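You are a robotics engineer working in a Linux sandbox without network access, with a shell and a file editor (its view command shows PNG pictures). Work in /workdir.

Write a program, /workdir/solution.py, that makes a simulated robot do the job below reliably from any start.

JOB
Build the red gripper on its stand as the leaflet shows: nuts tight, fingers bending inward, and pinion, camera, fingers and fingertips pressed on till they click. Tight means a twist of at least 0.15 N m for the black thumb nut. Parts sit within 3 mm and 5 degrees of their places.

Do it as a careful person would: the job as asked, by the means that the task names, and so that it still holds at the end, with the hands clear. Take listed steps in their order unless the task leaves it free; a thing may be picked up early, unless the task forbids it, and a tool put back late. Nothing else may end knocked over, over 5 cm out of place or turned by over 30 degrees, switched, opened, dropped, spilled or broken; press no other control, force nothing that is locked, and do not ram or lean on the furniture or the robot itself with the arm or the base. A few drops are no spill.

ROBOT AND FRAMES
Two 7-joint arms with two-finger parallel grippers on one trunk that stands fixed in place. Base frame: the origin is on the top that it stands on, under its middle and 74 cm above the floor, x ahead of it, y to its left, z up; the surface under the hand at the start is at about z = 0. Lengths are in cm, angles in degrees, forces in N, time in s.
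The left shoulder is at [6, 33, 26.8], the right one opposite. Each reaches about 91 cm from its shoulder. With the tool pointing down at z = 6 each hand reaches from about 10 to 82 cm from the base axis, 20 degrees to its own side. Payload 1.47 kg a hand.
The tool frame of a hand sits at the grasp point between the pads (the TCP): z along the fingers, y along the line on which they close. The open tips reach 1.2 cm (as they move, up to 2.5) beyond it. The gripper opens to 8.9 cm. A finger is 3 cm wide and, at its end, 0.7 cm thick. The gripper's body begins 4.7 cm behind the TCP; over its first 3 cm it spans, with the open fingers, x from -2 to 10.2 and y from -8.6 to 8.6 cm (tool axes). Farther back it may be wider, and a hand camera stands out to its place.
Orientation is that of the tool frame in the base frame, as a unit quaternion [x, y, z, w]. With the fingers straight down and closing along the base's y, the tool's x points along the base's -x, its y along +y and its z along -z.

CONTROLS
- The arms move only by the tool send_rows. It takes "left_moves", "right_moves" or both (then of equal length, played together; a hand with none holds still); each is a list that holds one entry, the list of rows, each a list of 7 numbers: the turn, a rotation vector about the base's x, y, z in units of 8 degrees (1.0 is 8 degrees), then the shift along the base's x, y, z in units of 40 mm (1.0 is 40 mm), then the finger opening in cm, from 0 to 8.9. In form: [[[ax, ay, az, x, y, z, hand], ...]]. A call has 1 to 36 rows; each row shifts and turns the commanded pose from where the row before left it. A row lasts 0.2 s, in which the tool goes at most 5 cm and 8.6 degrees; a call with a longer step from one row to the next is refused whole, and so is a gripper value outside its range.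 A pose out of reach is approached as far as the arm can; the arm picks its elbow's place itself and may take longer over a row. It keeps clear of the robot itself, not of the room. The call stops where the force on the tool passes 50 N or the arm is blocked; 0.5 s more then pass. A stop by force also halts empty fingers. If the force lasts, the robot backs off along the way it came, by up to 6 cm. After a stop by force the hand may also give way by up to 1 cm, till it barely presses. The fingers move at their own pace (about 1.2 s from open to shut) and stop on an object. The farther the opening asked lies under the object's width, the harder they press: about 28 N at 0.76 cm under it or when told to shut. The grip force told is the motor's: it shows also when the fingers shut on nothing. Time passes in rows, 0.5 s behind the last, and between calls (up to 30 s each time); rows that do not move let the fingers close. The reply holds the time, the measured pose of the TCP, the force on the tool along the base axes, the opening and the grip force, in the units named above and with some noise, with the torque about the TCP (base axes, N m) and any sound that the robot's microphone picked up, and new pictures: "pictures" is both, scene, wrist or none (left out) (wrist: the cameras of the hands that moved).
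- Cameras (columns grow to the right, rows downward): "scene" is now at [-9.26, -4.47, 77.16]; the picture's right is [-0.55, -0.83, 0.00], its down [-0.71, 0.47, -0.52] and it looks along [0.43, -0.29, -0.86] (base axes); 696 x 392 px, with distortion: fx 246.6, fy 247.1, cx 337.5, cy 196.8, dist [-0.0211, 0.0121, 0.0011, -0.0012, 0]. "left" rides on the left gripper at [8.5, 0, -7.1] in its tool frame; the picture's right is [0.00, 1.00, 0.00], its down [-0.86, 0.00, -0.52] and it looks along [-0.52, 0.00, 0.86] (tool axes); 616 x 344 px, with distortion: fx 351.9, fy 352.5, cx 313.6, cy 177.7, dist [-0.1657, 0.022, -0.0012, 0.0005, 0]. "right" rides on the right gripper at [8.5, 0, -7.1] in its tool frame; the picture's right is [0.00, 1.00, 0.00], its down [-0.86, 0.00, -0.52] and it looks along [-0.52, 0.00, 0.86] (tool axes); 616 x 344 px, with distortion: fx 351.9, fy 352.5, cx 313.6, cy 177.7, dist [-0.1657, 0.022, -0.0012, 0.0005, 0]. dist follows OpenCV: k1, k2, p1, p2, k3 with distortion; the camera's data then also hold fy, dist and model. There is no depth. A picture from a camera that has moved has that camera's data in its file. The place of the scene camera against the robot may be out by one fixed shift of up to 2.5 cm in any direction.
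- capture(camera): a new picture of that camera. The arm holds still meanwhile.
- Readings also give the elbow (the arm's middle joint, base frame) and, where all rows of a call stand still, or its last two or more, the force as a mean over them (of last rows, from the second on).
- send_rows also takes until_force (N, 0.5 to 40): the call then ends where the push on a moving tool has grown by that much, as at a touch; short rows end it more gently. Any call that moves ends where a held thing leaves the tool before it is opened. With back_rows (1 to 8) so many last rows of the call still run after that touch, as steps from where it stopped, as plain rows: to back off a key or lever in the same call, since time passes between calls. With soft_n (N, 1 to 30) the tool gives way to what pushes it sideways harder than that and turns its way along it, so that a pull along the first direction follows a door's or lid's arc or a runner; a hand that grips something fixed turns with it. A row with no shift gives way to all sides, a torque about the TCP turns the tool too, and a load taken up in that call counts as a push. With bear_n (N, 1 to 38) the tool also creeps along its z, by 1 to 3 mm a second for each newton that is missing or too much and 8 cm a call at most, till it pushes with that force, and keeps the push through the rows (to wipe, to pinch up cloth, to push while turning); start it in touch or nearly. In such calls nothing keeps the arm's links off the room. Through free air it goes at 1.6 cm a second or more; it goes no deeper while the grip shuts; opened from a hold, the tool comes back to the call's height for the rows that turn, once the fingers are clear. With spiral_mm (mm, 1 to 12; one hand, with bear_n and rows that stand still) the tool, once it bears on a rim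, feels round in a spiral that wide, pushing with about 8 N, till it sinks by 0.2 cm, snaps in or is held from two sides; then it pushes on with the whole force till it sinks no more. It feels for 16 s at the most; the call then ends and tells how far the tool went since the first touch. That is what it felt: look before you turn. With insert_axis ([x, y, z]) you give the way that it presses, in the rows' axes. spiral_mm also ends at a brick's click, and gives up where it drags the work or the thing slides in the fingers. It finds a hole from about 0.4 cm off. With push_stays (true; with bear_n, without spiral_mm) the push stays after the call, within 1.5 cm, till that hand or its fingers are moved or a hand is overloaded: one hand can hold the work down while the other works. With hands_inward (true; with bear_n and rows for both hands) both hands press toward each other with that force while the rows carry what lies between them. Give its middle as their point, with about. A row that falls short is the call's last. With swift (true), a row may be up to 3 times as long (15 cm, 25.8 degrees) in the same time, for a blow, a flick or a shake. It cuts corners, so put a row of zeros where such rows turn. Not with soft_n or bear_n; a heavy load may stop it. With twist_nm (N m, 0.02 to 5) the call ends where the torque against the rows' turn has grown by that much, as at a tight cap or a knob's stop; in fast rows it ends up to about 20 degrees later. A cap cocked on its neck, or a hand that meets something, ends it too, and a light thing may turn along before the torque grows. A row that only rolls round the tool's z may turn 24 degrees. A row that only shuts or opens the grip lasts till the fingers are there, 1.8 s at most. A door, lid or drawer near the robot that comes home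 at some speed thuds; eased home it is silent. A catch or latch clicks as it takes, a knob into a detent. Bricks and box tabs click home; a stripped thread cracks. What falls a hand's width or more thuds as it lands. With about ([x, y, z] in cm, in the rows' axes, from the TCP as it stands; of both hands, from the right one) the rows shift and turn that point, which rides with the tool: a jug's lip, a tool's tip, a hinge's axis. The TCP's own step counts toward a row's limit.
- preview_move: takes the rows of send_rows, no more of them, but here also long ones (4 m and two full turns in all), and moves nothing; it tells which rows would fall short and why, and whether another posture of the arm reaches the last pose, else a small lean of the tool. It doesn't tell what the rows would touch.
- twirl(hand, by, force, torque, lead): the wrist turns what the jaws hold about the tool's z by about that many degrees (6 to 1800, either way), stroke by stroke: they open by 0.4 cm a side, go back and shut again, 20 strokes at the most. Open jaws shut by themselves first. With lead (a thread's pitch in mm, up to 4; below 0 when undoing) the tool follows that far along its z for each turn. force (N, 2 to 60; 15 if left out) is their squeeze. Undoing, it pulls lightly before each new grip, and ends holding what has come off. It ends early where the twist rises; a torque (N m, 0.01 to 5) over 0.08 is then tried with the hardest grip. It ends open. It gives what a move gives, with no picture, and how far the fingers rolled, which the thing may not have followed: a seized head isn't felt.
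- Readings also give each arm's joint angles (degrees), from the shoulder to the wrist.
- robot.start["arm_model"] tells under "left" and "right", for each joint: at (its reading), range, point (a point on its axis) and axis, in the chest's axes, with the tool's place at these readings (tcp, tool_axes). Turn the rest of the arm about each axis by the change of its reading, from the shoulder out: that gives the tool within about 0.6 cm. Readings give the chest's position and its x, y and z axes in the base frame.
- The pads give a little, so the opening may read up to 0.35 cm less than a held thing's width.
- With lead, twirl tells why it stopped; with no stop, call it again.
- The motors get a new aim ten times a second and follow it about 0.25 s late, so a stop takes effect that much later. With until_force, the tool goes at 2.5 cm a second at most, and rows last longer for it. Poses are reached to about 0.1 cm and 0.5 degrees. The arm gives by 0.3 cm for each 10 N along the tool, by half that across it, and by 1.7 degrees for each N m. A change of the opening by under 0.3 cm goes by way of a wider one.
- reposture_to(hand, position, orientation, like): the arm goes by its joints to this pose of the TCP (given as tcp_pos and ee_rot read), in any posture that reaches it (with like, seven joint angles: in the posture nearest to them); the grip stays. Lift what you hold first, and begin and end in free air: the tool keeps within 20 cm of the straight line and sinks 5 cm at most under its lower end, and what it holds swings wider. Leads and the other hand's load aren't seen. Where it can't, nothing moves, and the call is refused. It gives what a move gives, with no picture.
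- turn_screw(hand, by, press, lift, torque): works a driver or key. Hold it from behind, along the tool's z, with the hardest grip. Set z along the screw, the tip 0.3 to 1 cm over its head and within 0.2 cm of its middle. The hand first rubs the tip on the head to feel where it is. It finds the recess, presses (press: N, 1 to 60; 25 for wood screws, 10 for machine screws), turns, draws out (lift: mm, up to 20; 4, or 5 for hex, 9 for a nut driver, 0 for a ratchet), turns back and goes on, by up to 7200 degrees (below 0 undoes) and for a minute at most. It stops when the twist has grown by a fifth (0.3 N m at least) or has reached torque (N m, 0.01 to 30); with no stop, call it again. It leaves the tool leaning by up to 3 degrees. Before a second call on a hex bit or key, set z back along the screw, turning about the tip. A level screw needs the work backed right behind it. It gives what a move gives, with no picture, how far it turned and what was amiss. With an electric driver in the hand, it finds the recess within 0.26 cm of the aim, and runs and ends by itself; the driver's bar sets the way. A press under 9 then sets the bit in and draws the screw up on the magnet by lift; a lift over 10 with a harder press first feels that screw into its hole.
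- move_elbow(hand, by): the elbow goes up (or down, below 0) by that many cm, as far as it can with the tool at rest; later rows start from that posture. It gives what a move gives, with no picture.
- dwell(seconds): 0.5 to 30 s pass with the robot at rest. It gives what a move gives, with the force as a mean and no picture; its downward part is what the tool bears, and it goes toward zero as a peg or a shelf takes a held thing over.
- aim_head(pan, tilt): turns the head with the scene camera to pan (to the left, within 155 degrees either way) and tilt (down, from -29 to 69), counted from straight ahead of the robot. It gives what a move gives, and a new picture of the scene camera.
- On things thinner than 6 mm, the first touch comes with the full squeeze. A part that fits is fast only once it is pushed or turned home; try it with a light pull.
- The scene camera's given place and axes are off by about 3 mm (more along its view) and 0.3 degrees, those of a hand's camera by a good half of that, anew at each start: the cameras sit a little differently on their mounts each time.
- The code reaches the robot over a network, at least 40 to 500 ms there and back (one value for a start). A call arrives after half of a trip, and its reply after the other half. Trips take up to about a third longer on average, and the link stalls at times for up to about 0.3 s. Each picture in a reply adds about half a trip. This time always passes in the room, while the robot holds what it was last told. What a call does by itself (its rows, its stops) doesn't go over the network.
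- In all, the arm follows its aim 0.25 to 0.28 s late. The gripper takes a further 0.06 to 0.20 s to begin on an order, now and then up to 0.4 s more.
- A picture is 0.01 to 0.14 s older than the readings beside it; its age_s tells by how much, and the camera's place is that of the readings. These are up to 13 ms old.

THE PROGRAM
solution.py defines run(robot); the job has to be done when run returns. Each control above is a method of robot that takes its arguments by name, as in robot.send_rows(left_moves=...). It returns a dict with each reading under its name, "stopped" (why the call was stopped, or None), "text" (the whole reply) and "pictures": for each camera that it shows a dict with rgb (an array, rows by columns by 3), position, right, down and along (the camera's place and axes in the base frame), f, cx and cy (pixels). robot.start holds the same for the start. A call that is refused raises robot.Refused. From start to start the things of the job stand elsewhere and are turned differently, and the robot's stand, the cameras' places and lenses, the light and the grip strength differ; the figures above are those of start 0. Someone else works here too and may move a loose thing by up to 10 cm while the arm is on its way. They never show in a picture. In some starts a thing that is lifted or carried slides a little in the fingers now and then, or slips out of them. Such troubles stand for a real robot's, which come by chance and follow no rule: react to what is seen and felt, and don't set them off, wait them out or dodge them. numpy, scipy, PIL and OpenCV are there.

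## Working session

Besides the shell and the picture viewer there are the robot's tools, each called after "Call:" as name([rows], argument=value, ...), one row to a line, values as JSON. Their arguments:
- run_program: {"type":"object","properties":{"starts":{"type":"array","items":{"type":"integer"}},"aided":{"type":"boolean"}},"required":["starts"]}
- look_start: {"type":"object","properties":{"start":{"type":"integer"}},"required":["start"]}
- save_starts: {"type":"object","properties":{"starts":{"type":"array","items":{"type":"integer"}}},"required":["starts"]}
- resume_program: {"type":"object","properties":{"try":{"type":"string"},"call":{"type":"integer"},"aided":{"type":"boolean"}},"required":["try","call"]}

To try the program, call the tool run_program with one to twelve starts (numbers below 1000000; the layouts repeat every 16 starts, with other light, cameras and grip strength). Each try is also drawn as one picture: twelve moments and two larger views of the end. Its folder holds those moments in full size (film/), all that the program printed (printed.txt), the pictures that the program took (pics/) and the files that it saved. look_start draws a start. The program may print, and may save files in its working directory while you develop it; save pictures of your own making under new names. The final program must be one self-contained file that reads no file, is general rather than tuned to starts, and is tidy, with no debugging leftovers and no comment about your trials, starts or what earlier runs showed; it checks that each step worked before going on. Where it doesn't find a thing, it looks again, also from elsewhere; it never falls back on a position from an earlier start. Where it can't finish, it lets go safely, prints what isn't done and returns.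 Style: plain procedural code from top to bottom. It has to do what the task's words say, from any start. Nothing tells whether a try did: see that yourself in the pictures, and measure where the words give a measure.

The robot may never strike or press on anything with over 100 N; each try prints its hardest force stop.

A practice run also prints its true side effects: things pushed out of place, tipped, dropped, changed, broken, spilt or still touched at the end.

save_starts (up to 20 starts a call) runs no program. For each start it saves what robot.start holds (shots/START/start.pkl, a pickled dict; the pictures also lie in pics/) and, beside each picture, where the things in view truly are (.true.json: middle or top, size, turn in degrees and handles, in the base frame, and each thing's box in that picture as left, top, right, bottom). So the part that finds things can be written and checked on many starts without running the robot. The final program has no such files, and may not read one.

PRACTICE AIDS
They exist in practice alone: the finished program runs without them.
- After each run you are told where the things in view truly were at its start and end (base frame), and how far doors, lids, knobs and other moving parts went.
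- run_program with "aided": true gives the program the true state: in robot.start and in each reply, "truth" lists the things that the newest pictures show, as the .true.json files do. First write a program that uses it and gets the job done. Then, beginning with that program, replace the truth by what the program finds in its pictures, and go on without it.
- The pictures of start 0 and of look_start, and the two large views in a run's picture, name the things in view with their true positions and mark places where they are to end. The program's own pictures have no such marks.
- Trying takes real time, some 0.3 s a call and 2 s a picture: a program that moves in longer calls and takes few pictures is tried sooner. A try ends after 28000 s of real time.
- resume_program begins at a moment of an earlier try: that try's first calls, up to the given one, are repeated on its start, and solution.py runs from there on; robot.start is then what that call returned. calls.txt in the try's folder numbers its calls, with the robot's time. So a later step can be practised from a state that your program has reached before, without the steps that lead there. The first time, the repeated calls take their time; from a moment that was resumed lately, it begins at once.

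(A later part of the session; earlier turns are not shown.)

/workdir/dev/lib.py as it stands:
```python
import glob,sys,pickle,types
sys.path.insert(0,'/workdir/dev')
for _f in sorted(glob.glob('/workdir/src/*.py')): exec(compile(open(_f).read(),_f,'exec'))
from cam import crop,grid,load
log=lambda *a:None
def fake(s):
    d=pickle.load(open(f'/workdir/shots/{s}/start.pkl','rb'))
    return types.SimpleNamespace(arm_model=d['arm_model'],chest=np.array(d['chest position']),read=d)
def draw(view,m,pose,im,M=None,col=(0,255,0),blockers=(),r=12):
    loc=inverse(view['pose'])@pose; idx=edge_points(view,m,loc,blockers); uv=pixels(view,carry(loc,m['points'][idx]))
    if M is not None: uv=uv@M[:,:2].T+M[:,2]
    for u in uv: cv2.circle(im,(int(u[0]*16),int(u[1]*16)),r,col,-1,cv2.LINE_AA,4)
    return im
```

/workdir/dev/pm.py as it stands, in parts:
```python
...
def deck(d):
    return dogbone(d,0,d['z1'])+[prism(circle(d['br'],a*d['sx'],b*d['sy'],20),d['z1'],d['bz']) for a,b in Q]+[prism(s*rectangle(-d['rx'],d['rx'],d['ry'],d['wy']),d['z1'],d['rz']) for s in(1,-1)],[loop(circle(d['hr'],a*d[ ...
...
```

```bash
cd /workdir && ls runs/012_start13 | head -40; sed -n '/fetch deck/,$p' runs/012_start13/log.txt | cut -c1-330
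```

```text
calls.txt
cp0_33.pkl
cp10_235.pkl
cp11_253.pkl
cp12_274.pkl
cp1_56.pkl
cp2_77.pkl
cp3_95.pkl
cp4_113.pkl
cp5_141.pkl
cp6_161.pkl
cp7_178.pkl
cp8_196.pkl
cp9_218.pkl
film
film.png
log.txt
pics
printed.txt
solution.py
texts.txt
views.pkl
340 #161 fetch deck left [34.983 -7.992] (0 1 0) [ 55  25   0 121   0  34 -34] 0.786
348 #165   seen (([34.909 -7.84 ] 0.932 0.650 0.000))
353 #166   down None [ 0.091 -0.23  -0.002] [ 0.036 -0.144 -0.05 ]
354 #167   grip 4.990 27.600 (-1.000 -0.200 1.800)
354 #168   load deck [ 0.139  0.024  0.    -0.     0.     0.082] 0.426
357 #169 bring [ 29.263 -28.023  14.6  ] [ 69  45   0  76   0  59 -21] 0.946 1.910
361 #172   stand [ 29.25  -27.885   0.003] [ 0.006  0.002  0.003  0.001 -0.     0.023] 0.707
361 #172   load deck [ 0.001 -0.011  0.     0.     0.    -0.018] 0.426
361 #172   off [ 0.056 -0.087 -6.101] [-0.027 -0.084 -0.003]
362 #173   settled [-0.016 -0.043  0.081] [-0.135  0.084  0.003]
362 #174   stand [ 29.257 -27.876   0.006] [-0.009  0.007  0.006 -0.    -0.001 -0.01 ] 0.667
362 #174   load deck [ 0.002 -0.008  0.    -0.     0.    -0.084] 0.421
362 #174   off [ 0.016  0.001 -3.91 ] [-0.04  -0.095 -0.023]
362 #174   settled [-0.016 -0.001  0.03 ] [0.04  0.095 0.023]
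362 #174   seat [ 29.316 -28.139   8.53 ]
368 #175   sink [ 29.31 -28.15   8.49] 8.059 (-0.500 0.400 0.500) True ()
368 #175   left -0.040
372 #178   stand [ 29.248 -27.88    0.009] [ 0.004 -0.009  0.009  0.001  0.001 -0.003] 0.651
372 #178   built deck [-0.022 -0.016  0.    -0.063] 0.635
372 #178   built deck [-0.001 -0.005  0.046 -0.   ] 0.622
372 #178 === STEP 7 pinion cpu 33.612
372 #178 fetch pinion left [ 17.674 -23.851] (15 0 0) [  74   41    0   92   16   56 -130] 4.305
378 #181 REFUSED reposture_to it found no way there; nothing moved
378 #180 fetch pinion left [ 17.674 -23.851] (15 0 0) [ 78  31   0 116   9  19 -20] 4.311
381 #182   seen (([ 17.606 -23.608] 0.784 0.543 0.236))
386 #183   down None [ 0.154 -0.164  0.006] [-0.002 -0.129 -0.071]
388 #184   grip 1.920 27.700 (0.800 0.700 0.600)
388 #185   load pinion [ 0.031  0.034 -0.    -0.     0.    -0.   ] 0.304
391 #186 bring [ 29.257 -28.252  15.118] [ 68  35   0  95   9  37 -30] 3.487 0.124
392 #188   stand [ 29.29  -27.959   0.006] [ 0.079  0.042  0.006 -0.    -0.001  0.033] 0.786
392 #188   built servo [ 0.097 -0.018 -0.    -0.005] 0.740
392 #188   load pinion [ 0.025 -0.037 -0.     0.     0.    -0.   ] 0.336
392 #188   off [ 0.053 -0.135 -5.491] [-0.062  0.139 -0.   ]
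394 #189   settled [ 0.047 -0.015  0.071] [-0.1   -0.298  0.021]
394 #190   stand [ 29.244 -27.932   0.024] [-0.028 -0.045  0.024  0.    -0.002  0.019] 0.795
394 #190   built servo [0. 0. 0. 0.] 0.000
394 #190   load pinion [ 0.064 -0.019  0.    -0.     0.    -0.   ] 0.484
394 #190   off [ 0.019  0.02  -1.045] [-0.085  0.14  -0.   ]
394 #190   settled [-0.019 -0.02  -0.055] [ 0.085 -0.14   0.   ]
394 #190   seat [ 29.379 -28.44    9.705]
398 #191   sink [ 29.33 -28.45   9.7 ] 9.279 (-0.700 0.500 -1.200) True (heard: snap)
398 #191   left -0.005
416 #192   spiral [ 0.121  0.01  -0.285] ((left joints allow a turn about the tool's z of: [180.0, -230.0] the left tool went since the first touch: [0.16, 0.07, -0.25]) {'stopped': None, "left joints allow a turn about the tool's z of": [180.0, -230.0], 'the left tool went since the first touch': [0.16, 0.07, -0.25]})
421 #196   stand [ 29.262 -27.941  -0.   ] [ 0.009  0.018 -0.    -0.     0.    -0.015] 0.682
421 #196   built pinion [-0.033 -0.015  0.    -0.   ] 0.080
421 #196   built pinion [-0.    -0.     0.076 -0.   ] 0.062
421 #196 === STEP 8 slider cpu 35.851
421 #196 fetch slider right [ 29.283 -58.913] (0 1 0) [-48   1   0 154   0  25 -33] 1.019
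434 #203   seen (([ 29.053 -58.878] 0.901 0.777 0.000))
440 #204   down None [0.147 0.148 0.139] [0.066 0.042 0.074]
441 #205   grip 1.200 27.600 (-0.400 -0.400 -0.100)
441 #206   load slider [ 0.086 -0.001 -0.    -0.    -0.     0.107] 0.714
444 #207 bring [ 29.242 -24.32   15.91 ] [ 21 -35   0 170   0  45 -69] 2.109 0.825
448 #210   stand [ 29.267 -28.05   -0.01 ] [ 0.108  0.005 -0.01  -0.003  0.    -0.065] 0.749
448 #210   built deck [ 0.068  0.009  0.    -0.009] 0.243
448 #210   load slider [-0.015  0.008 -0.    -0.    -0.     0.218] 0.618
448 #210   off [ 0.012 -0.114 -5.497] [ 0.248 -0.081 -0.098]
450 #211   settled [-0.022  0.004 -0.023] [-0.006 -0.163  0.179]
450 #212   stand [ 29.29  -28.039  -0.003] [-0.011  0.023 -0.003 -0.001  0.001  0.028] 0.747
450 #212   built deck [ 0.057 -0.064 -0.     0.067] 0.156
450 #212   load slider [-0.009  0.006 -0.    -0.    -0.     0.106] 0.701
450 #212   off [ 0.075  0.02  -1.313] [-0.135  0.068 -0.063]
453 #214   settled [ 0.035 -0.03   0.043] [-0.351 -0.067  0.144]
453 #214   seat [ 29.305 -24.4    10.447]
458 #215   sink [ 29.37 -24.39   9.96] 9.947 (-0.200 -0.100 -0.700) False ()
458 #215   left -0.487
461 #218   stand [ 29.289 -28.037  -0.013] [-0.002 -0.001 -0.013 -0.002  0.    -0.011] 0.751
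461 #218   built slider [-0.015  0.114 -0.    -0.535] 0.317
461 #218   built slider [ 0.     0.    -0.087 -0.   ] 0.199
461 #218 === STEP 9 slider cpu 37.187
461 #218 fetch slider right [ 8.961 -7.394] (0 1 0) [  83  -16    0  172    0   24 -160] 3.155
466 #221   seen (([ 8.981 -7.531] 0.889 0.742 0.000))
472 #222   down None [-0.041 -0.059 -0.021] [ 0.035  0.037 -0.04 ]
473 #223   grip 1.190 27.700 (-0.800 -0.500 0.900)
473 #224   load slider [ 0.081  0.021 -0.     0.    -0.    -0.4  ] 0.703
476 #225 bring [ 29.285 -31.604  15.685] [  3 -39   0 173   0  46  93] 3.422 0.327
485 #229   stand [ 29.235 -28.021  -0.008] [-0.016 -0.054 -0.008  0.001 -0.001 -0.04 ] 0.715
485 #229   built deck [-0.072  0.011 -0.     0.018] 0.214
485 #229   load slider [ 0.028 -0.009 -0.     0.    -0.    -0.014] 0.691
485 #229   off [ 0.003  0.011 -5.476] [-0.058  0.056 -0.269]
487 #230   settled [0.007 0.019 0.036] [ 0.058 -0.218 -0.056]
487 #231   stand [ 29.214 -28.037  -0.005] [ 0.016 -0.021 -0.005  0.001 -0.003  0.014] 0.713
487 #231   built deck [-0.026  0.014 -0.     0.035] 0.120
487 #231   load slider [ 0.024 -0.009 -0.    -0.    -0.     0.061] 0.728
487 #231   off [ 0.008  0.006 -1.304] [-0.058  0.15   0.239]
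487 #231   settled [-0.008 -0.006  0.004] [ 0.058 -0.15  -0.239]
487 #231   seat [ 29.318 -31.574  10.246]
492 #232   sink [ 29.33 -31.57   9.84] 9.814 (0.000 -0.500 0.400) False ()
492 #232   left -0.406
495 #235   stand [ 29.276 -28.007  -0.013] [-0.03   0.062 -0.013 -0.    -0.001 -0.06 ] 0.692
495 #235   built slider [ 0.172  0.099  0.    -0.048] 0.450
495 #235   built slider [-0.  -0.  -0.2 -0. ] 0.279
495 #235 === STEP 10 cover cpu 38.335
495 #235 fetch cover right [ 40.28  -48.725] (0 1 0) [-25   7   0 148   0  24  60] 0.856
500 #238   seen (([ 40.129 -48.855] 0.878 0.878 0.000))
506 #239   down None [-0.019  0.025  0.028] [ 0.052 -0.006  0.047]
507 #240   grip 5.010 27.700 (-0.100 -0.200 0.000)
507 #241   load cover [ 0.023  0.014  0.    -0.     0.    -0.085] 0.810
510 #242 bring [ 29.289 -28.031  14.511] [ 12 -37   0 172   0  45 102] 2.897 0.569
514 #245   stand [ 29.247 -28.039  -0.003] [ 0.032 -0.029 -0.003  0.    -0.     0.029] 0.721
514 #245   load cover [-0.001 -0.002 -0.    -0.     0.    -0.01 ] 0.769
514 #245   off [ 0.057 -0.015 -4.497] [ 0.175  0.021 -0.236]
516 #246   settled [0.043 0.005 0.047] [ 0.311 -0.021 -0.25 ]
516 #247   stand [ 29.252 -28.012  -0.007] [-0.027  0.005 -0.007  0.001  0.     0.032] 0.733
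516 #247   load cover [-0.001 -0.004 -0.     0.    -0.     0.001] 0.780
516 #247   off [-0.005 -0.    -2.358] [-0.338  0.031  0.299]
516 #247   settled [0.005 0.    0.008] [ 0.338 -0.031 -0.299]
516 #247   seat [ 29.315 -28.01   10.062]
519 #248   sink [ 29.38 -28.    11.12] 9.573 (0.300 -0.200 0.400) True ()
519 #248   left 1.058
536 #249   spiral [0.065 0.12  0.828] ((right joints allow a turn about the tool's z of: [120.0, -330.0] the right tool went since the first touch: [-0.01, 0.13, -0.17]) {'stopped': None, "right joints allow a turn about the tool's z of": [120.0, -330.0], 'the right tool went since the first touch': [-0.01, 0.13, -0.17]})
541 #253   stand [ 29.257 -28.016  -0.016] [ 0.004  0.005 -0.016 -0.     0.    -0.01 ] 0.670
541 #253   built cover [ 0.017 -0.039  0.    -0.323] 0.202
541 #253   built cover [ 0.    -0.     0.038  0.   ] 0.191
541 #253 === STEP 11 nut cpu 39.829
541 #253 fetch nut right [ 41.729 -35.012] (0 0 0) [ -3   3   0 152   0  25  42] 0.905
546 #256   seen (([ 41.738 -35.029] 0.901 0.740 0.000))
551 #257   down None [ 0.192 -0.051 -0.039] [ 0.073 -0.039  0.032]
553 #258   grip 1.900 27.900 (-0.200 0.100 0.400)
553 #259   load nut [ 0.164  0.018  0.    -0.     0.     0.   ] 0.518
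556 #260 bring [ 32.477 -21.691  15.203] [ 23 -26   0 162   0  44 -18] 1.700 0.638
558 #262   stand [ 29.246 -28.036   0.007] [ 0.02  -0.011  0.007  0.    -0.002  0.032] 0.635
558 #262   load nut [ 0.003 -0.005  0.    -0.     0.     0.   ] 0.631
558 #262   off [ 0.04   0.013 -3.659] [ 0.153  0.001 -0.   ]
560 #263   settled [0.04  0.017 0.009] [-0.153 -0.001 -0.107]
560 #264   stand [ 29.255 -28.055   0.002] [ 0.02   0.009  0.002  0.    -0.002  0.013] 0.642
560 #264   load nut [0.017 0.004 0.    0.    0.    0.   ] 0.609
560 #264   off [ 0.002 -0.03  -1.494] [ 0.163 -0.001 -0.   ]
560 #264   settled [-0.002  0.03   0.014] [-0.163  0.001  0.   ]
560 #264   seat [ 32.532 -21.68   11.566]
564 #265   sink [ 32.51 -21.7   12.07] 11.151 (1.100 -0.300 0.700) True ()
564 #265   left 0.504
569 #266 STOP send_rows stopped in row 2 (right hand): it sank and bears again, or is held from two sides; the commanded pose is now the measured one
569 #266   spiral [-0.032 -0.02   0.464] ((right joints allow a turn about the tool's z of: [240.0, -200.0] the right tool went since the first touch: [-0.01, 0.0, -0.03] stopped in row 2 (right hand): it sank and bears again, or is held from two sides; the commanded pose is now the measured one) {'stopped': 'stopped in row 2 (r
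611 #268   twirl [-0.192 -0.16   0.304] ((fingers rolled: 720.0 strokes: 5) {'stopped': None, 'fingers rolled': 720.0, 'strokes': 5})
659 #269   twirl [-0.102 -0.12   0.084] ((fingers rolled: 720.0 strokes: 5) {'stopped': None, 'fingers rolled': 720.0, 'strokes': 5})
708 #270   twirl [-0.132 -0.12  -0.166] ((fingers rolled: 720.0 strokes: 5) {'stopped': None, 'fingers rolled': 720.0, 'strokes': 5})
757 #271   twirl [-0.092 -0.13  -0.486] ((fingers rolled: 720.0 strokes: 5) {'stopped': None, 'fingers rolled': 720.0, 'strokes': 5})
760 #274   stand [ 29.249 -27.996  -0.003] [-0.059 -0.006 -0.003  0.    -0.     0.005] 0.664
760 #274   built nut [ 0.056 -0.081 -0.    -0.   ] 0.622
760 #274   built nut [-0.    -0.    -0.146 -0.   ] 0.597
760 #274 === STEP 12 nut cpu 41.489
760 #274 fetch nut right [ 20.895 -48.942] (0 0 0) [-77 -29  45 177  42  31 -28] 9.481
768 #278 REFUSED reposture_to it found no way there; nothing moved
768 #277 fetch nut right [ 20.895 -48.942] (0 0 0) [-77 -29  45 177  42  31 -43] 9.477
771 #279   seen (([ 20.66  -48.911] 0.823 0.740 0.000))
771 #279 fetch nut right [ 13.021 -22.858] (0 0 0) [   9  -15   35  170 -159  -24  158] 14.177
778 #282 REFUSED reposture_to it found no way there; nothing moved
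778 #281 fetch nut right [ 13.021 -22.858] (0 0 0) [   9  -15   35  170 -159  -24  158] 14.177
778 #282 REFUSED reposture_to it found no way there; nothing moved
778 #281 fetch nut right [ 13.021 -22.858] (0 0 0) [   9  -15   35  170 -159  -24  158] 14.177
778 #282 REFUSED reposture_to it found no way there; nothing moved
778 #281 fetch nut right [ 13.021 -22.858] (0 0 0) [   9  -15   35  170 -159  -24  158] 14.177
778 #282 REFUSED reposture_to it found no way there; nothing moved
778 #281 END
```

```bash
cd /workdir && cat dev/devtail.py dev/build.py dev/rv.py; for s in 1 2 12; do echo == $s; tail -n 14 runs/012_start$s/log.txt | cut -c1-260; done
```

```text
import pickle, time, base64, zlib, traceback
np.set_printoptions(precision=3, suppress=True, linewidth=220)
_LOG = open('log.txt', 'w'); _W = [None]; _N = [0]; _PIC = [0]
def _fmt(a):
    if isinstance(a, (float, np.floating)): return f'{a:.3f}'
    if isinstance(a, (list, tuple)): return '(' + ' '.join(map(_fmt, a)) + ')'
    if isinstance(a, np.ndarray) and a.shape == (7,): return str(a.round().astype(int))
    return str(a).replace('\n', ' | ')
def log(*a): print(f"{_W[0].read['time']:.0f} #{_N[0]}", *map(_fmt, a), file=_LOG, flush=True)
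def extra(r): return [l for l in r['text'].split('\n') if not l.startswith(('time','left_','right_','chest','head pan'))], {a: b for a, b in r.items() if not a.startswith(('time','left_','right_','chest','head pan','text','pictures'))}
_order = order; _VIEWS = open('views.pkl', 'wb'); _look = look; _CALLS = open('texts.txt', 'w')
def order(w, name, **k):
    _W[0] = w; _N[0] += 1
    try: r = _order(w, name, **k)
    except w.robot.Refused as e:
        log('REFUSED', name, str(e)[:200]); _N[0] -= 1; raise
    if name != 'capture':
        print(_N[0], name, {a: b for a, b in k.items() if 'moves' not in a and a not in ('position', 'orientation', 'like')}, r['text'].replace('\n', ' | '), file=_CALLS, flush=True)
    if r.get('stopped') and 'until_force' not in k: log('STOP', name, r['stopped'])
    return r
def look(w, hand):
    v = _look(w, hand)
    pickle.dump(dict(n=_N[0], view={a: (cv2.imencode('.png', b)[1] if a == 'rgb' else b) for a, b in v.items() if a != 'tone'}, held=w.held,
                     things=[(t['kind'], t['pose'], t.get('built')) for t in w.things]), _VIEWS); _VIEWS.flush()
    return v
def checkpoint(w, steps, number):
    robot = w.robot; del w.robot; read = w.read; w.read = {a: b for a, b in read.items() if a != 'pictures'}; over = w.overviews; w.overviews = []
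    open(f'cp{number}_{_N[0]}.pkl', 'wb').write(zlib.compress(pickle.dumps((w, steps, _N[0], robot.start['pictures'] if False else None))))
    w.robot, w.read, w.overviews = robot, read, over
    log('=== STEP', number, steps[number]['kind'], 'cpu', time.process_time())
    if number >= STOP_AT: raise SystemExit
_run = run
def run(robot):
    try:
        if RESUME:
            w, steps, _N[0], _ = pickle.loads(zlib.decompress(base64.b64decode(RESUME))); w.robot = robot; w.read.update(robot.start); _W[0] = w
            build(w, steps)
        else: _run(robot)
    except SystemExit: pass
    except Exception: log(traceback.format_exc()); print(traceback.format_exc()[-600:])
    log('END')
# build.py dev [stop_at] [checkpoint file] | final
import sys,glob,re,base64
src=''.join(open(f).read().strip('\n')+'\n\n\n' for f in sorted(glob.glob('/workdir/src/*.py'))).rstrip('\n')+'\n'
if sys.argv[1]=='final':
    src=''.join(l for l in src.splitlines(True) if not re.match(r'\s*(log|checkpoint)\(',l))
else:
    src+=open('/workdir/dev/devtail.py').read()+f"STOP_AT={sys.argv[2] if len(sys.argv)>2 else 99}\nRESUME={base64.b64encode(open(sys.argv[3],'rb').read()) if len(sys.argv)>3 else None}\n"
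compile(src,'solution.py','exec'); open('/workdir/solution.py','w').write(src)
exec(open('/workdir/dev/lib.py').read())
import zlib,time
np.set_printoptions(precision=3,suppress=True,linewidth=200)
def views(run):
    out={}; f=open(f'/workdir/runs/{run}/views.pkl','rb')
    while True:
        try: d=pickle.load(f)
        except Exception: return out
        out[d['n']]=d
def vw(d):
    v=dict(d['view']); v['rgb']=cv2.imdecode(v['rgb'],1); v['tone']=cv2.GaussianBlur(np.sqrt(v['rgb'].astype(np.float32)+10),(0,0),0.6); return v
def state(run,step):
    w,steps,n,_=pickle.loads(zlib.decompress(open(glob.glob(f'/workdir/runs/{run}/cp{step}_*.pkl')[0],'rb').read())); return w,steps
def zoom(v,P,half,size=300,gamma=.75):
    uv=project(v,np.array(P,float)); k=size/2/(half*v['focal'][0]/norm(v['pose'][:3,3]-P)); M=np.array([[-k,0,size/2+k*uv[0]],[0,-k,size/2+k*uv[1]]])
    return np.uint8(255*(cv2.warpAffine(v['rgb'][:,:,::-1],M,(size,size),flags=cv2.INTER_CUBIC)/255.)**gamma),M
def show(run,ns,cols=2,over=True):
    V=views(run); ims=[]
    for n in ns:
        d=V[n]; v=vw(d); im=v['rgb'][:,:,::-1].copy()
        if over:
            for k,p,b in d['things']:
                if not b: draw(v,SHAPES[k],p,im,r=6)
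        im=im[::-1,::-1].copy(); cv2.putText(im,f'{run} #{n}',(3,14),0,.5,(0,0,255),1); ims.append(im)
    return ims
if __name__=='__main__' and sys.argv[0].endswith('rv.py'):
    ims=[]
    for a in sys.argv[1:]:
        r,ns=a.split(':'); ims+=show(r,map(int,ns.split(',')))
    cv2.imwrite('/workdir/v/a.png',grid(ims,2))
== 1
61 #36 === STEP 0 driver cpu 19.354
98 #47 calibrate left 3 [-0.151  0.152  0.151  0.173 -0.073 -0.02  -0.06   0.32  -0.02 ] 0.747 [29.059 12.058  0.   ]
98 #47 fetch driver left [21.01  35.724] (0 0 0) [ -51  -10   35  163 -167  -25  153] 9.309
107 #51   seen (([21.044 35.889] 0.700 0.646 0.250))
112 #52   down None [-0.064 -0.149 -0.011] [-0.086 -0.09  -0.023]
113 #53   grip 1.200 24.000 (-0.200 0.500 -0.100)
113 #54   load driver [ 0.032 -0.02   0.     0.    -0.     0.381] 0.540
115 #55 bring [29.413  8.488 16.145] [ 46  -6   0 155   0  31  46] 3.411 0.170
115 #56 REFUSED reposture_to it found no way there; nothing moved
115 #55 bring [29.334  8.546 16.145] [  46   -7    0  156    0   31 -134] 3.423 0.170
115 #56 REFUSED reposture_to it found no way there; nothing moved
115 #55 END
== 2
216 #114   seen (([15.185 24.271] 0.829 0.628 0.000))
221 #115   down None [ 0.029 -0.056  0.155] [ 0.034 -0.002  0.072]
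222 #116   grip 1.330 27.600 (0.600 0.900 1.000)
222 #117   load sleeve [ 0.129  0.012  0.    -0.     0.     0.   ] 0.534
225 #118 STOP send_rows stopped in row 7 (right hand): the held thing left the tool; the commanded pose is now the measured one
225 #118 LOST sleeve [15.08 24.47 10.32]
225 #118 fetch sleeve right [19.372 11.108] (0 0 0) [ 73  18   0 131   0  31  73] 0.964
229 #121   seen ()
229 #121 fetch sleeve right [24.316 21.78 ] (-15 0 0) [72 45  0 82 -1 68 -3] 7.229
234 #124   seen ()
234 #124 fetch sleeve right [15.242 24.234] (-15 0 0) [ 79  31   0 112  22  27 120] 4.373
236 #125 fetch sleeve right [15.242 24.234] (-15 0 0) [ 79  31   0 112  22  27 120] 4.373
236 #125 fetch sleeve right [15.242 24.234] (-15 0 0) [ 79  31   0 112  22  27 120] 4.373
236 #125 END
== 12
296 #145   left 5.723
301 #146 STOP send_rows stopped in row 2 (left hand): it sank and bears again, or is held from two sides; the commanded pose is now the measured one
301 #146   spiral [-0.009 -0.072 -0.097] ((left joints allow a turn about the tool's z of: [330.0, -100.0] the left tool went since the first touch: [-0.09, -0.03, -5.8] stopped in row 2 (left hand): it sank and bears again, or is held from two sides; the comm
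304 #150   stand [29.175 12.037  0.017] [ 0.013  0.015  0.017 -0.004  0.001  0.028] 0.768
304 #150   built sleeve [ 0.032  0.018  0.    -0.   ] 0.698
304 #150   built sleeve [ 0.     0.001  0.027 -0.   ] 0.608
304 #150 === STEP 5 sleeve cpu 29.545
304 #150 fetch sleeve left [20.155 39.758] (0 0 0) [ -64   -6   35  162 -172  -23 -127] 11.313
307 #151 fetch sleeve left [20.155 39.758] (0 0 0) [ -64   -6   35  162 -172  -23 -127] 11.313
307 #151 fetch sleeve left [20.155 39.758] (0 0 0) [ -64   -6   35  162 -172  -23 -127] 11.313
307 #151 fetch sleeve left [20.155 39.758] (0 0 0) [ -64   -6   35  162 -172  -23 -127] 11.313
307 #151 fetch sleeve left [20.155 39.758] (0 0 0) [ -64   -6   35  162 -172  -23 -127] 11.313
307 #151 fetch sleeve left [20.155 39.758] (0 0 0) [ -64   -6   35  162 -172  -23 -127] 11.313
307 #151 END
```

```bash
cd /workdir && python3 dev/rv.py 012_start13:178,190,193,196,210,218,253,274 && grep -n "^19[0-9] " runs/012_start13/texts.txt | cut -c1-900; grep -n "^2[67][0-9] " runs/012_start13/texts.txt | grep twirl | cut -c1-700 | sed 's/left_tcp.*right_tcp/right_tcp/'
```

```text
130:191 send_rows {'until_force': 4} time: 398.5 | left_tcp_pos: [29.33, -28.45, 9.7] | left_ee_rot: [-0.694, 0.708, -0.091, -0.091] | left_wrist_force: [-0.7, 0.5, -1.2] | left_torque: [-0.04, 0.03, 0.03] | left_gripper_width: 1.92 | left_grasp_force: 27.9 | left_joint angles: [64.4, 35.3, 4.2, 94.4, 5.3, 36.8, -27.5] | left_elbow: [14.85, 13.59, 47.59] | right_tcp_pos: [6.03, -63.99, 38.04] | right_ee_rot: [0.707, -0.707, 0.001, 0.0] | right_wrist_force: [0.2, 0.4, -0.5] | right_torque: [0.02, -0.02, 0.01] | right_gripper_width: 2.28 | right_grasp_force: 0.1 | right_joint angles: [-86.9, -31.4, -2.2, 120.7, -1.0, 90.6, 1.3] | right_elbow: [5.18, -21.94, 54.56] | left joints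 allow a turn about the tool's z of: [180.0, -230.0] | chest position: [0.01, 0.01, 26.81] | chest axes: [[1.0, 0.0, 0.0], [0.0, 1.0, 0.0], [0.0, 0.0, 1.0]] | head pan, tilt: [-0.1, 62.0] | heard: snap | stopped in r
131:192 send_rows {'bear_n': 25, 'spiral_mm': 3, 'insert_axis': [0, 0, -1]} time: 416.0 | left_tcp_pos: [29.5, -28.43, 9.42] | left_ee_rot: [-0.698, 0.706, -0.078, -0.094] | left_wrist_force: [0.2, 3.3, 9.5] | left_mean force: [-1.67, -0.05, 8.46] | left_torque: [0.16, -0.07, 0.0] | left_gripper_width: 1.87 | left_grasp_force: 27.9 | left_joint angles: [62.7, 36.4, 5.8, 92.7, 5.3, 38.9, -27.4] | left_elbow: [15.51, 13.65, 47.93] | right_tcp_pos: [6.02, -63.99, 38.05] | right_ee_rot: [0.707, -0.707, 0.001, 0.0] | right_wrist_force: [-0.3, -0.1, 0.0] | right_mean force: [0.01, 0.01, -0.03] | right_torque: [0.02, -0.02, -0.02] | right_gripper_width: 2.28 | right_grasp_force: 0.0 | right_joint angles: [-86.8, -31.4, -2.2, 120.7, -1.0, 90.6, 1.3] | right_elbow: [5.18, -21.94, 54.56] | left joints allow a turn about the tool's z of: [180.0, -230.0] | the left tool went since the first touch: [
132:194 send_rows {} time: 418.3 | left_tcp_pos: [29.46, -28.42, 9.42] | left_ee_rot: [-0.697, 0.706, -0.077, -0.094] | left_wrist_force: [-0.6, -1.0, 1.1] | left_mean force: [-0.48, 0.09, 0.61] | left_torque: [-0.01, 0.03, 0.0] | left_gripper_width: 2.88 | left_grasp_force: 0.0 | left_joint angles: [62.7, 36.3, 5.8, 92.8, 5.2, 38.8, -27.4] | left_elbow: [15.51, 13.65, 47.93] | right_tcp_pos: [6.03, -63.99, 38.05] | right_ee_rot: [0.707, -0.707, 0.001, 0.0] | right_wrist_force: [0.7, -0.7, -0.4] | right_mean force: [-0.17, 0.24, -0.13] | right_torque: [-0.01, -0.03, 0.02] | right_gripper_width: 2.28 | right_grasp_force: 0.0 | right_joint angles: [-86.8, -31.4, -2.2, 120.7, -1.0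, 90.6, 1.3] | right_elbow: [5.18, -21.94, 54.56] | left joints allow a turn about the tool's z of: [180.0, -230.0] | chest position: [0.01, 0.01, 26.81] | chest axes: [[1.0, 0.0, 0.0], [0.0, 1.0, 0.0], [0.0, 0.0, 
133:195 send_rows {} time: 420.7 | left_tcp_pos: [29.43, -28.29, 14.34] | left_ee_rot: [-0.698, 0.705, -0.075, -0.097] | left_wrist_force: [0.0, 0.3, -2.3] | left_torque: [-0.03, -0.01, 0.01] | left_gripper_width: 2.88 | left_grasp_force: 0.0 | left_joint angles: [61.9, 32.3, 6.5, 90.8, 5.2, 45.1, -26.9] | left_elbow: [14.79, 15.01, 48.56] | right_tcp_pos: [6.03, -63.99, 38.04] | right_ee_rot: [0.707, -0.707, 0.001, 0.0] | right_wrist_force: [0.4, 0.6, -1.0] | right_torque: [-0.01, -0.03, -0.02] | right_gripper_width: 2.28 | right_grasp_force: 0.0 | right_joint angles: [-86.8, -31.4, -2.2, 120.7, -1.0, 90.6, 1.3] | right_elbow: [5.18, -21.94, 54.56] | left joints allow a turn about the tool's z of: [180.0, -220.0] | chest position: [0.01, 0.01, 26.81] | chest axes: [[1.0, 0.0, 0.0], [0.0, 1.0, 0.0], [0.0, 0.0, 1.0]] | head pan, tilt: [-0.1, 62.0]
134:197 reposture_to {'hand': 'left'} time: 423.1 | left_tcp_pos: [30.16, -23.46, 22.98] | left_ee_rot: [-0.702, 0.712, -0.002, 0.0] | left_wrist_force: [0.2, -0.7, -1.0] | left_torque: [-0.02, 0.02, -0.05] | left_gripper_width: 2.88 | left_grasp_force: 0.0 | left_joint angles: [64.0, 28.9, 4.0, 77.7, -2.1, 73.4, -22.8] | left_elbow: [13.7, 15.91, 49.88] | right_tcp_pos: [6.03, -63.99, 38.05] | right_ee_rot: [0.707, -0.707, 0.001, 0.0] | right_wrist_force: [0.1, -0.3, -0.1] | right_torque: [0.03, -0.01, 0.01] | right_gripper_width: 2.28 | right_grasp_force: 0.1 | right_joint angles: [-86.8, -31.4, -2.2, 120.7, -1.0, 90.6, 1.3] | right_elbow: [5.18, -21.94, 54.56] | chest position: [0.01, 0.01, 26.81] | chest axes: [[1.0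, 0.0, 0.0], [0.0, 1.0, 0.0], [0.0, 0.0, 1.0]] | head pan, tilt: [-0.1, 62.0]
135:198 reposture_to {'hand': 'left'} time: 425.4 | left_tcp_pos: [57.84, 25.89, 31.41] | left_ee_rot: [0.979, -0.205, 0.001, 0.0] | left_wrist_force: [0.0, 0.7, -0.5] | left_torque: [-0.07, -0.04, 0.01] | left_gripper_width: 2.88 | left_grasp_force: 0.0 | left_joint angles: [8.0, 8.6, -0.2, 92.3, 0.1, 78.9, -16.0] | left_elbow: [15.86, 31.59, 54.78] | right_tcp_pos: [6.06, -63.97, 38.05] | right_ee_rot: [0.707, -0.707, 0.001, 0.0] | right_wrist_force: [0.3, -0.2, -0.6] | right_torque: [0.0, 0.02, 0.0] | right_gripper_width: 2.28 | right_grasp_force: 0.1 | right_joint angles: [-86.8, -31.4, -2.2, 120.7, -1.0, 90.7, 1.3] | right_elbow: [5.18, -21.94, 54.56] | chest position: [0.01, 0.02, 26.81] | chest axes: [[1.0, 0.0003, 0.0], [-0.0003, 1.0, 0.0], [0.0, 0.0, 1.0]] | head pan, tilt: [-0.1, 62.0]
136:199 reposture_to {'hand': 'left'} time: 427.6 | left_tcp_pos: [32.14, 65.54, 36.52] | left_ee_rot: [0.93, 0.366, 0.001, 0.002] | left_wrist_force: [0.2, -0.2, -1.6] | left_torque: [0.03, -0.05, 0.0] | left_gripper_width: 2.88 | left_grasp_force: 0.1 | left_joint angles: [-48.9, -11.4, -2.2, 106.5, -0.2, 84.9, -8.0] | left_elbow: [5.39, 32.48, 56.48] | right_tcp_pos: [6.04, -63.97, 38.05] | right_ee_rot: [0.707, -0.707, 0.001, 0.0] | right_wrist_force: [0.1, 0.2, -0.3] | right_torque: [0.02, 0.03, -0.02] | right_gripper_width: 2.28 | right_grasp_force: 0.2 | right_joint angles: [-86.8, -31.5, -2.2, 120.7, -1.0, 90.7, 1.3] | right_elbow: [5.18, -21.94, 54.56] | chest position: [0.01, 0.01, 26.81] | chest axes: [[1.0, 0.0002, 0.0], [-0.0002, 1.0, 0.0], [0.0, 0.0, 1.0]] | head pan, tilt: [-0.1, 62.0]
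184:268 twirl {'hand': 'right', 'by': 720, 'force': 15, 'torque': 0.2, 'lead': 1.0} time: 611.1 | right_tcp_pos: [32.34, -21.84, 11.87] | right_ee_rot: [-0.35, 0.937, -0.002, -0.002] | right_wrist_force: [-0.1, 0.0, 0.2] | right_mean force: [-0.08, 0.15, -0.19] | right_torque: [-0.03, 0.0, 0.01] | right_gripper_width: 2.95 | right_grasp_force: 0.0 | r
185:269 twirl {'hand': 'right', 'by': 720, 'force': 15, 'torque': 0.2, 'lead': 1.0} time: 659.2 | right_tcp_pos: [32.43, -21.8, 11.65] | right_ee_rot: [-0.346, 0.938, -0.001, -0.007] | right_wrist_force: [-0.8, -0.2, 0.4] | right_mean force: [0.03, 0.02, -0.08] | right_torque: [-0.01, -0.03, -0.01] | right_gripper_width: 2.95 | right_grasp_force: 0.0 | 
186:270 twirl {'hand': 'right', 'by': 720, 'force': 15, 'torque': 0.2, 'lead': 1.0} time: 708.3 | right_tcp_pos: [32.4, -21.8, 11.4] | right_ee_rot: [-0.345, 0.938, 0.004, -0.01] | right_wrist_force: [0.1, -0.8, 0.4] | right_mean force: [0.04, 0.13, -0.07] | right_torque: [0.03, 0.04, -0.02] | right_gripper_width: 3.03 | right_grasp_force: 0.1 | right_jo
187:271 twirl {'hand': 'right', 'by': 720, 'force': 15, 'torque': 0.2, 'lead': 1.0} time: 757.3 | right_tcp_pos: [32.44, -21.81, 11.08] | right_ee_rot: [-0.344, 0.939, 0.008, -0.01] | right_wrist_force: [0.7, -0.6, -0.9] | right_mean force: [-0.18, -0.01, -0.09] | right_torque: [-0.01, 0.0, 0.01] | right_gripper_width: 2.91 | right_grasp_force: 0.1 | ri
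```

View /workdir/v/a.png

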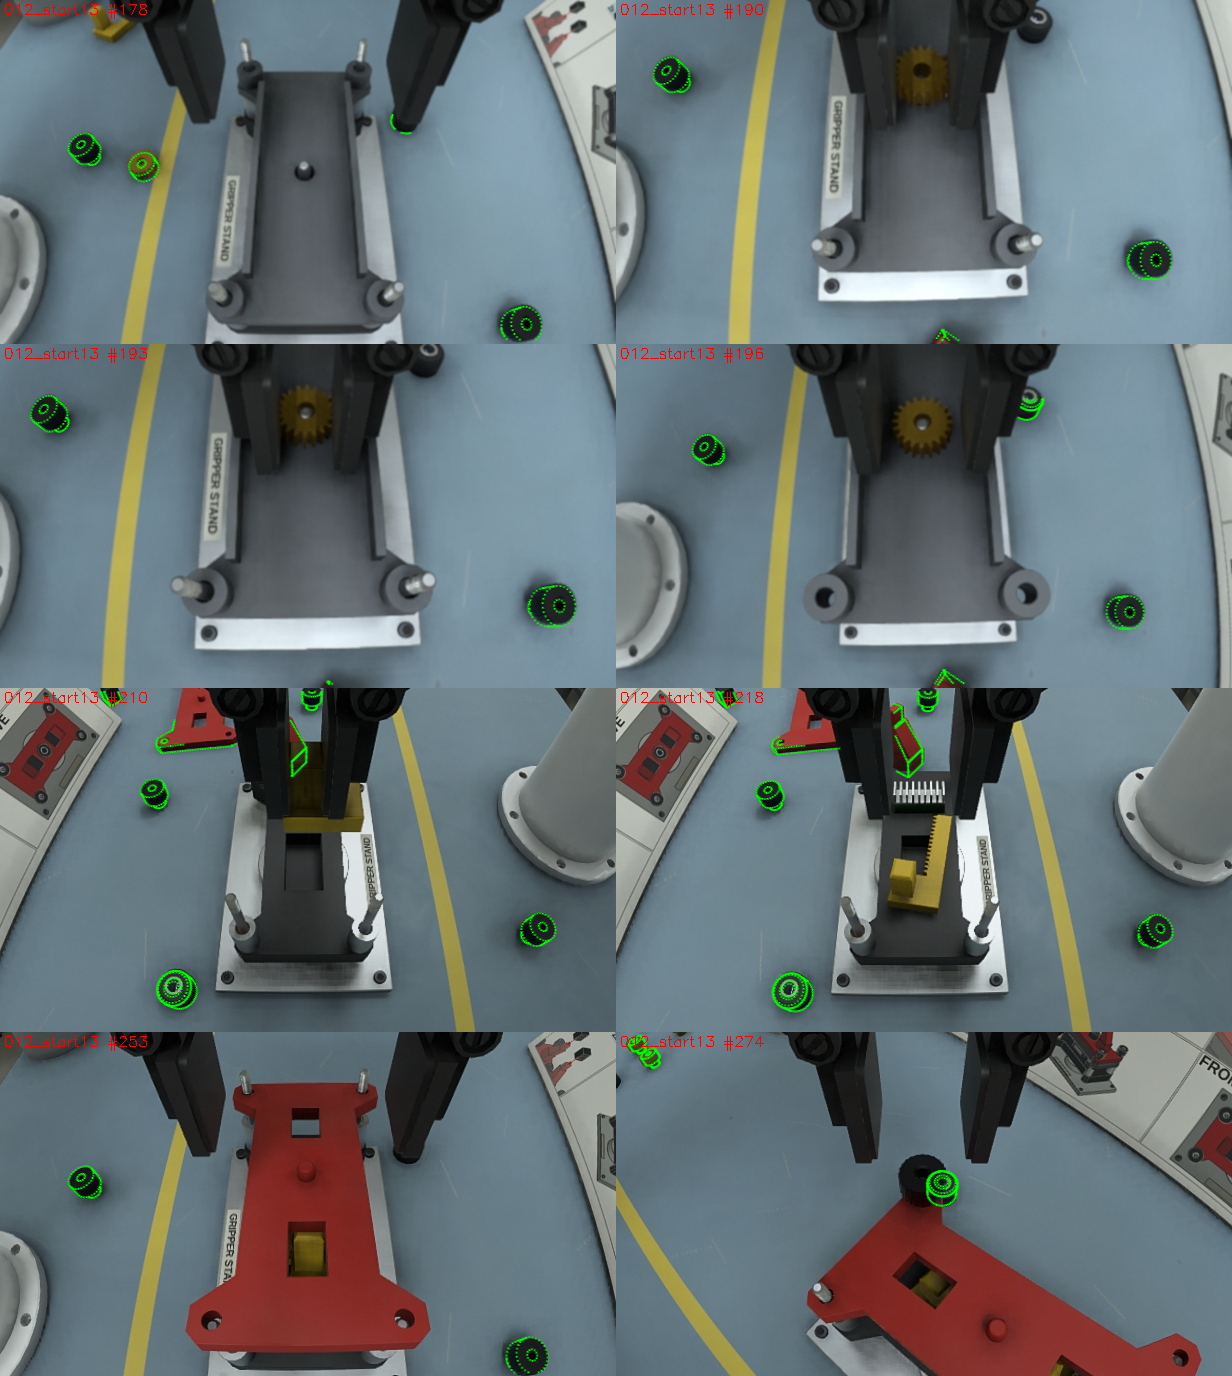

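```bash
cd /workdir
short(){ sed -E 's/\| (left|right)_(ee_rot|torque|elbow|grasp_force|mean force)[^|]*//g; s/\| chest[^|]*//g; s/\| head[^|]*//g'; }
grep -E "^(4[7-9]|5[0-9]) " runs/012_start1/texts.txt | short | sed -E 's/\| right_[^|]*//g' | cut -c1-300; echo; grep -E "^(17[7-9]|18[01]) " runs/012_start13/texts.txt | short | sed -E 's/\| right_[^|]*//g' | cut -c1-250; echo;  grep -E "^(27[3-9]|28[01]) " runs/012_start13/texts.txt | short | sed -E 's/\| left_[^|]*//g' | cut -c1-250; grep -B12 "left 5.7" runs/012_start12/log.txt | cut -c1-200; head -c 600 runs/012_start1/calls.txt; tail -n 4 runs/012_start1/calls.txt | cut -c1-400
```

```text
48 send_rows {} time: 100.4 | left_tcp_pos: [29.03, 12.03, 16.61] | left_wrist_force: [-0.5, 0.2, -0.5] | left_gripper_width: 3.35 | left_joint angles: [43.0, -27.1, -0.7, 153.3, -0.4, 53.7, -107.3] | left joints allow a turn about the tool's z of: [120.0, -330.0] 
49 reposture_to {'hand': 'left'} time: 103.6 | left_tcp_pos: [47.55, 22.73, 23.03] | left_wrist_force: [1.1, -0.2, 0.3] | left_gripper_width: 3.35 | left_joint angles: [-7.7, -28.0, 16.3, 157.3, -77.8, 4.1, 13.4] 
50 reposture_to {'hand': 'left'} time: 106.8 | left_tcp_pos: [20.96, 35.75, 11.06] | left_wrist_force: [-0.3, -0.3, 0.5] | left_gripper_width: 3.35 | left_joint angles: [-61.8, -30.4, 35.9, 161.6, -155.7, -46.2, 134.3] 
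52 send_rows {'until_force': 5} time: 111.7 | left_tcp_pos: [20.98, 35.74, 4.05] | left_wrist_force: [0.0, -0.7, 1.0] | left_gripper_width: 3.35 | left_joint angles: [-70.2, -13.8, 48.7, 164.3, -156.5, -26.9, 138.9] | left joints allow a turn about the tool's z of: [140.0, 0.0] 
53 send_rows {} time: 113.1 | left_tcp_pos: [20.99, 35.75, 4.05] | left_wrist_force: [-0.2, 0.5, -0.1] | left_gripper_width: 1.2 | left_joint angles: [-70.2, -13.8, 48.7, 164.3, -156.5, -26.9, 138.9] | left joints allow a turn about the tool's z of: [140.0, 0.0] 
55 send_rows {} time: 115.3 | left_tcp_pos: [21.1, 35.9, 10.92] | left_wrist_force: [-0.2, 0.4, 0.3] | left_gripper_width: 1.2 | left_joint angles: [-62.6, -29.4, 36.5, 161.2, -155.8, -45.8, 135.2] | left joints allow a turn about the tool's z of: [140.0, -10.0] 

177 send_rows {} time: 372.3 | left_tcp_pos: [29.31, -28.15, 14.53] | left_wrist_force: [0.1, 0.2, 0.3] | left_gripper_width: 5.93 | left_joint angles: [66.7, 41.3, 3.7, 71.6, -2.8, 67.2, -19.4] | left joints allow a turn about the tool's z of: [170.
179 send_rows {} time: 375.1 | left_tcp_pos: [29.32, -28.15, 14.5] | left_wrist_force: [-0.5, 0.0, 0.6] | left_gripper_width: 4.25 | left_joint angles: [66.8, 41.4, 3.7, 71.6, -2.8, 67.2, -19.4] | left joints allow a turn about the tool's z of: [170.
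180 reposture_to {'hand': 'left'} time: 377.8 | left_tcp_pos: [18.39, 0.31, 22.99] | left_wrist_force: [0.8, -0.7, 0.6] | left_gripper_width: 4.25 | left_joint angles: [66.9, -23.3, 2.1, 139.4, 0.9, 63.9, -21.5] 
181 reposture_to {'hand': 'left'} time: 380.8 | left_tcp_pos: [17.6, -24.2, 9.96] | left_wrist_force: [0.0, 0.2, 0.6] | left_gripper_width: 4.25 | left_joint angles: [76.1, 22.2, 2.0, 115.1, 4.8, 28.2, -16.4] 

273 send_rows {} time: 760.4 | right_tcp_pos: [32.48, -21.82, 15.29] | right_wrist_force: [0.9, -0.7, -0.4] | right_gripper_width: 2.91 | right_joint angles: [-13.8, -36.8, 35.5, 156.7, 25.1, 58.5, 141.6] | right joints allow a turn about the tool's 
275 send_rows {} time: 762.7 | right_tcp_pos: [32.46, -21.8, 15.26] | right_wrist_force: [-0.5, 0.2, 0.5] | right_gripper_width: 4.25 | right_joint angles: [-13.8, -36.8, 35.6, 156.7, 25.1, 58.5, 141.6] | right joints allow a turn about the tool's z 
276 reposture_to {'hand': 'right'} time: 764.6 | right_tcp_pos: [32.98, -21.96, 15.31] | right_wrist_force: [0.3, -0.2, 0.3] | right_gripper_width: 4.25 | right_joint angles: [20.1, -30.4, 2.2, 158.0, 1.5, 52.5, 160.9] 
277 reposture_to {'hand': 'right'} time: 767.6 | right_tcp_pos: [31.02, -36.33, 14.36] | right_wrist_force: [-0.5, 0.3, -0.5] | right_gripper_width: 4.25 | right_joint angles: [-30.1, -43.1, 21.8, 165.3, 20.5, 56.8, 65.3] 
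278 reposture_to {'hand': 'right'} time: 771.4 | right_tcp_pos: [20.91, -48.9, 10.25] | right_wrist_force: [0.4, 0.7, -0.1] | right_gripper_width: 4.25 | right_joint angles: [-82.5, -55.0, 43.6, 172.7, 40.6, 60.5, -46.6] 
280 reposture_to {'hand': 'right'} time: 774.7 | right_tcp_pos: [24.47, -52.76, 10.32] | right_wrist_force: [1.1, 0.0, 0.0] | right_gripper_width: 4.25 | right_joint angles: [-46.0, -28.6, -1.2, 166.1, -0.4, 42.5, -16.4] 
281 reposture_to {'hand': 'right'} time: 777.5 | right_tcp_pos: [44.0, -31.47, 18.85] | right_wrist_force: [-0.1, -0.2, 0.0] | right_gripper_width: 4.25 | right_joint angles: [-24.8, -33.7, 18.5, 167.2, -75.1, -3.8, 62.7] 
286 #138   load sleeve [ 0.035  0.011  0.    -0.     0.     0.   ] 0.689
288 #139 bring [26.018 18.333 15.272] [ 36 -27   0 172   0  35 107] 2.536 0.693
292 #142   stand [29.177 12.074 -0.005] [ 0.025  0.069 -0.005 -0.006  0.001 -0.016] 0.805
292 #142   load sleeve [ 0.003  0.004 -0.    -0.     0.     0.   ] 0.730
292 #142   off [ 0.188 -0.127 -8.354] [ 0.189 -0.047 -0.   ]
294 #143   settled [0.032 0.037 0.054] [ 0.291 -0.035  0.479]
294 #144   stand [29.16  12.051  0.011] [ 0.023 -0.017  0.011 -0.006  0.001 -0.033] 0.803
294 #144   load sleeve [ 0. -0. -0. -0.  0.  0.] 0.730
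294 #144   off [-0.011 -0.048 -6.143] [-0.307  0.038 -0.   ]
294 #144   settled [0.011 0.048 0.063] [ 0.307 -0.038  0.   ]
294 #144   seat [26.249 18.212  6.927]
296 #145   sink [26.29 18.22 12.65] 6.516 (0.100 -0.700 0.000) True ()
296 #145   left 5.723
1 1.7 s aim_head
2 4.3 s aim_head
3 6.2 s aim_head
4 8.7 s reposture_to
5 10.5 s reposture_to
6 13.1 s reposture_to
7 15.0 s reposture_to
8 15.1 s capture
9 17.9 s reposture_to
10 18.0 s capture
11 20.5 s reposture_to
12 22.3 s reposture_to
13 22.4 s capture
14 25.1 s reposture_to
15 26.9 s reposture_to
16 26.9 s capture
17 29.4 s reposture_to
18 29.5 s capture
19 33.0 s reposture_to
20 35.6 s reposture_to
21 35.8 s capture
22 38.6 s reposture_to
23 38.7 s capture
24 40.3 s reposture_to
25 43.2 s reposture_to
26 43.3 s capture
27 46.2 s reposture_to
28 48.8 s reposture_to
29 51.4 s reposture_t52 111.7 s send_rows
53 113.1 s send_rows
54 113.2 s capture
55 115.3 s send_rows
```

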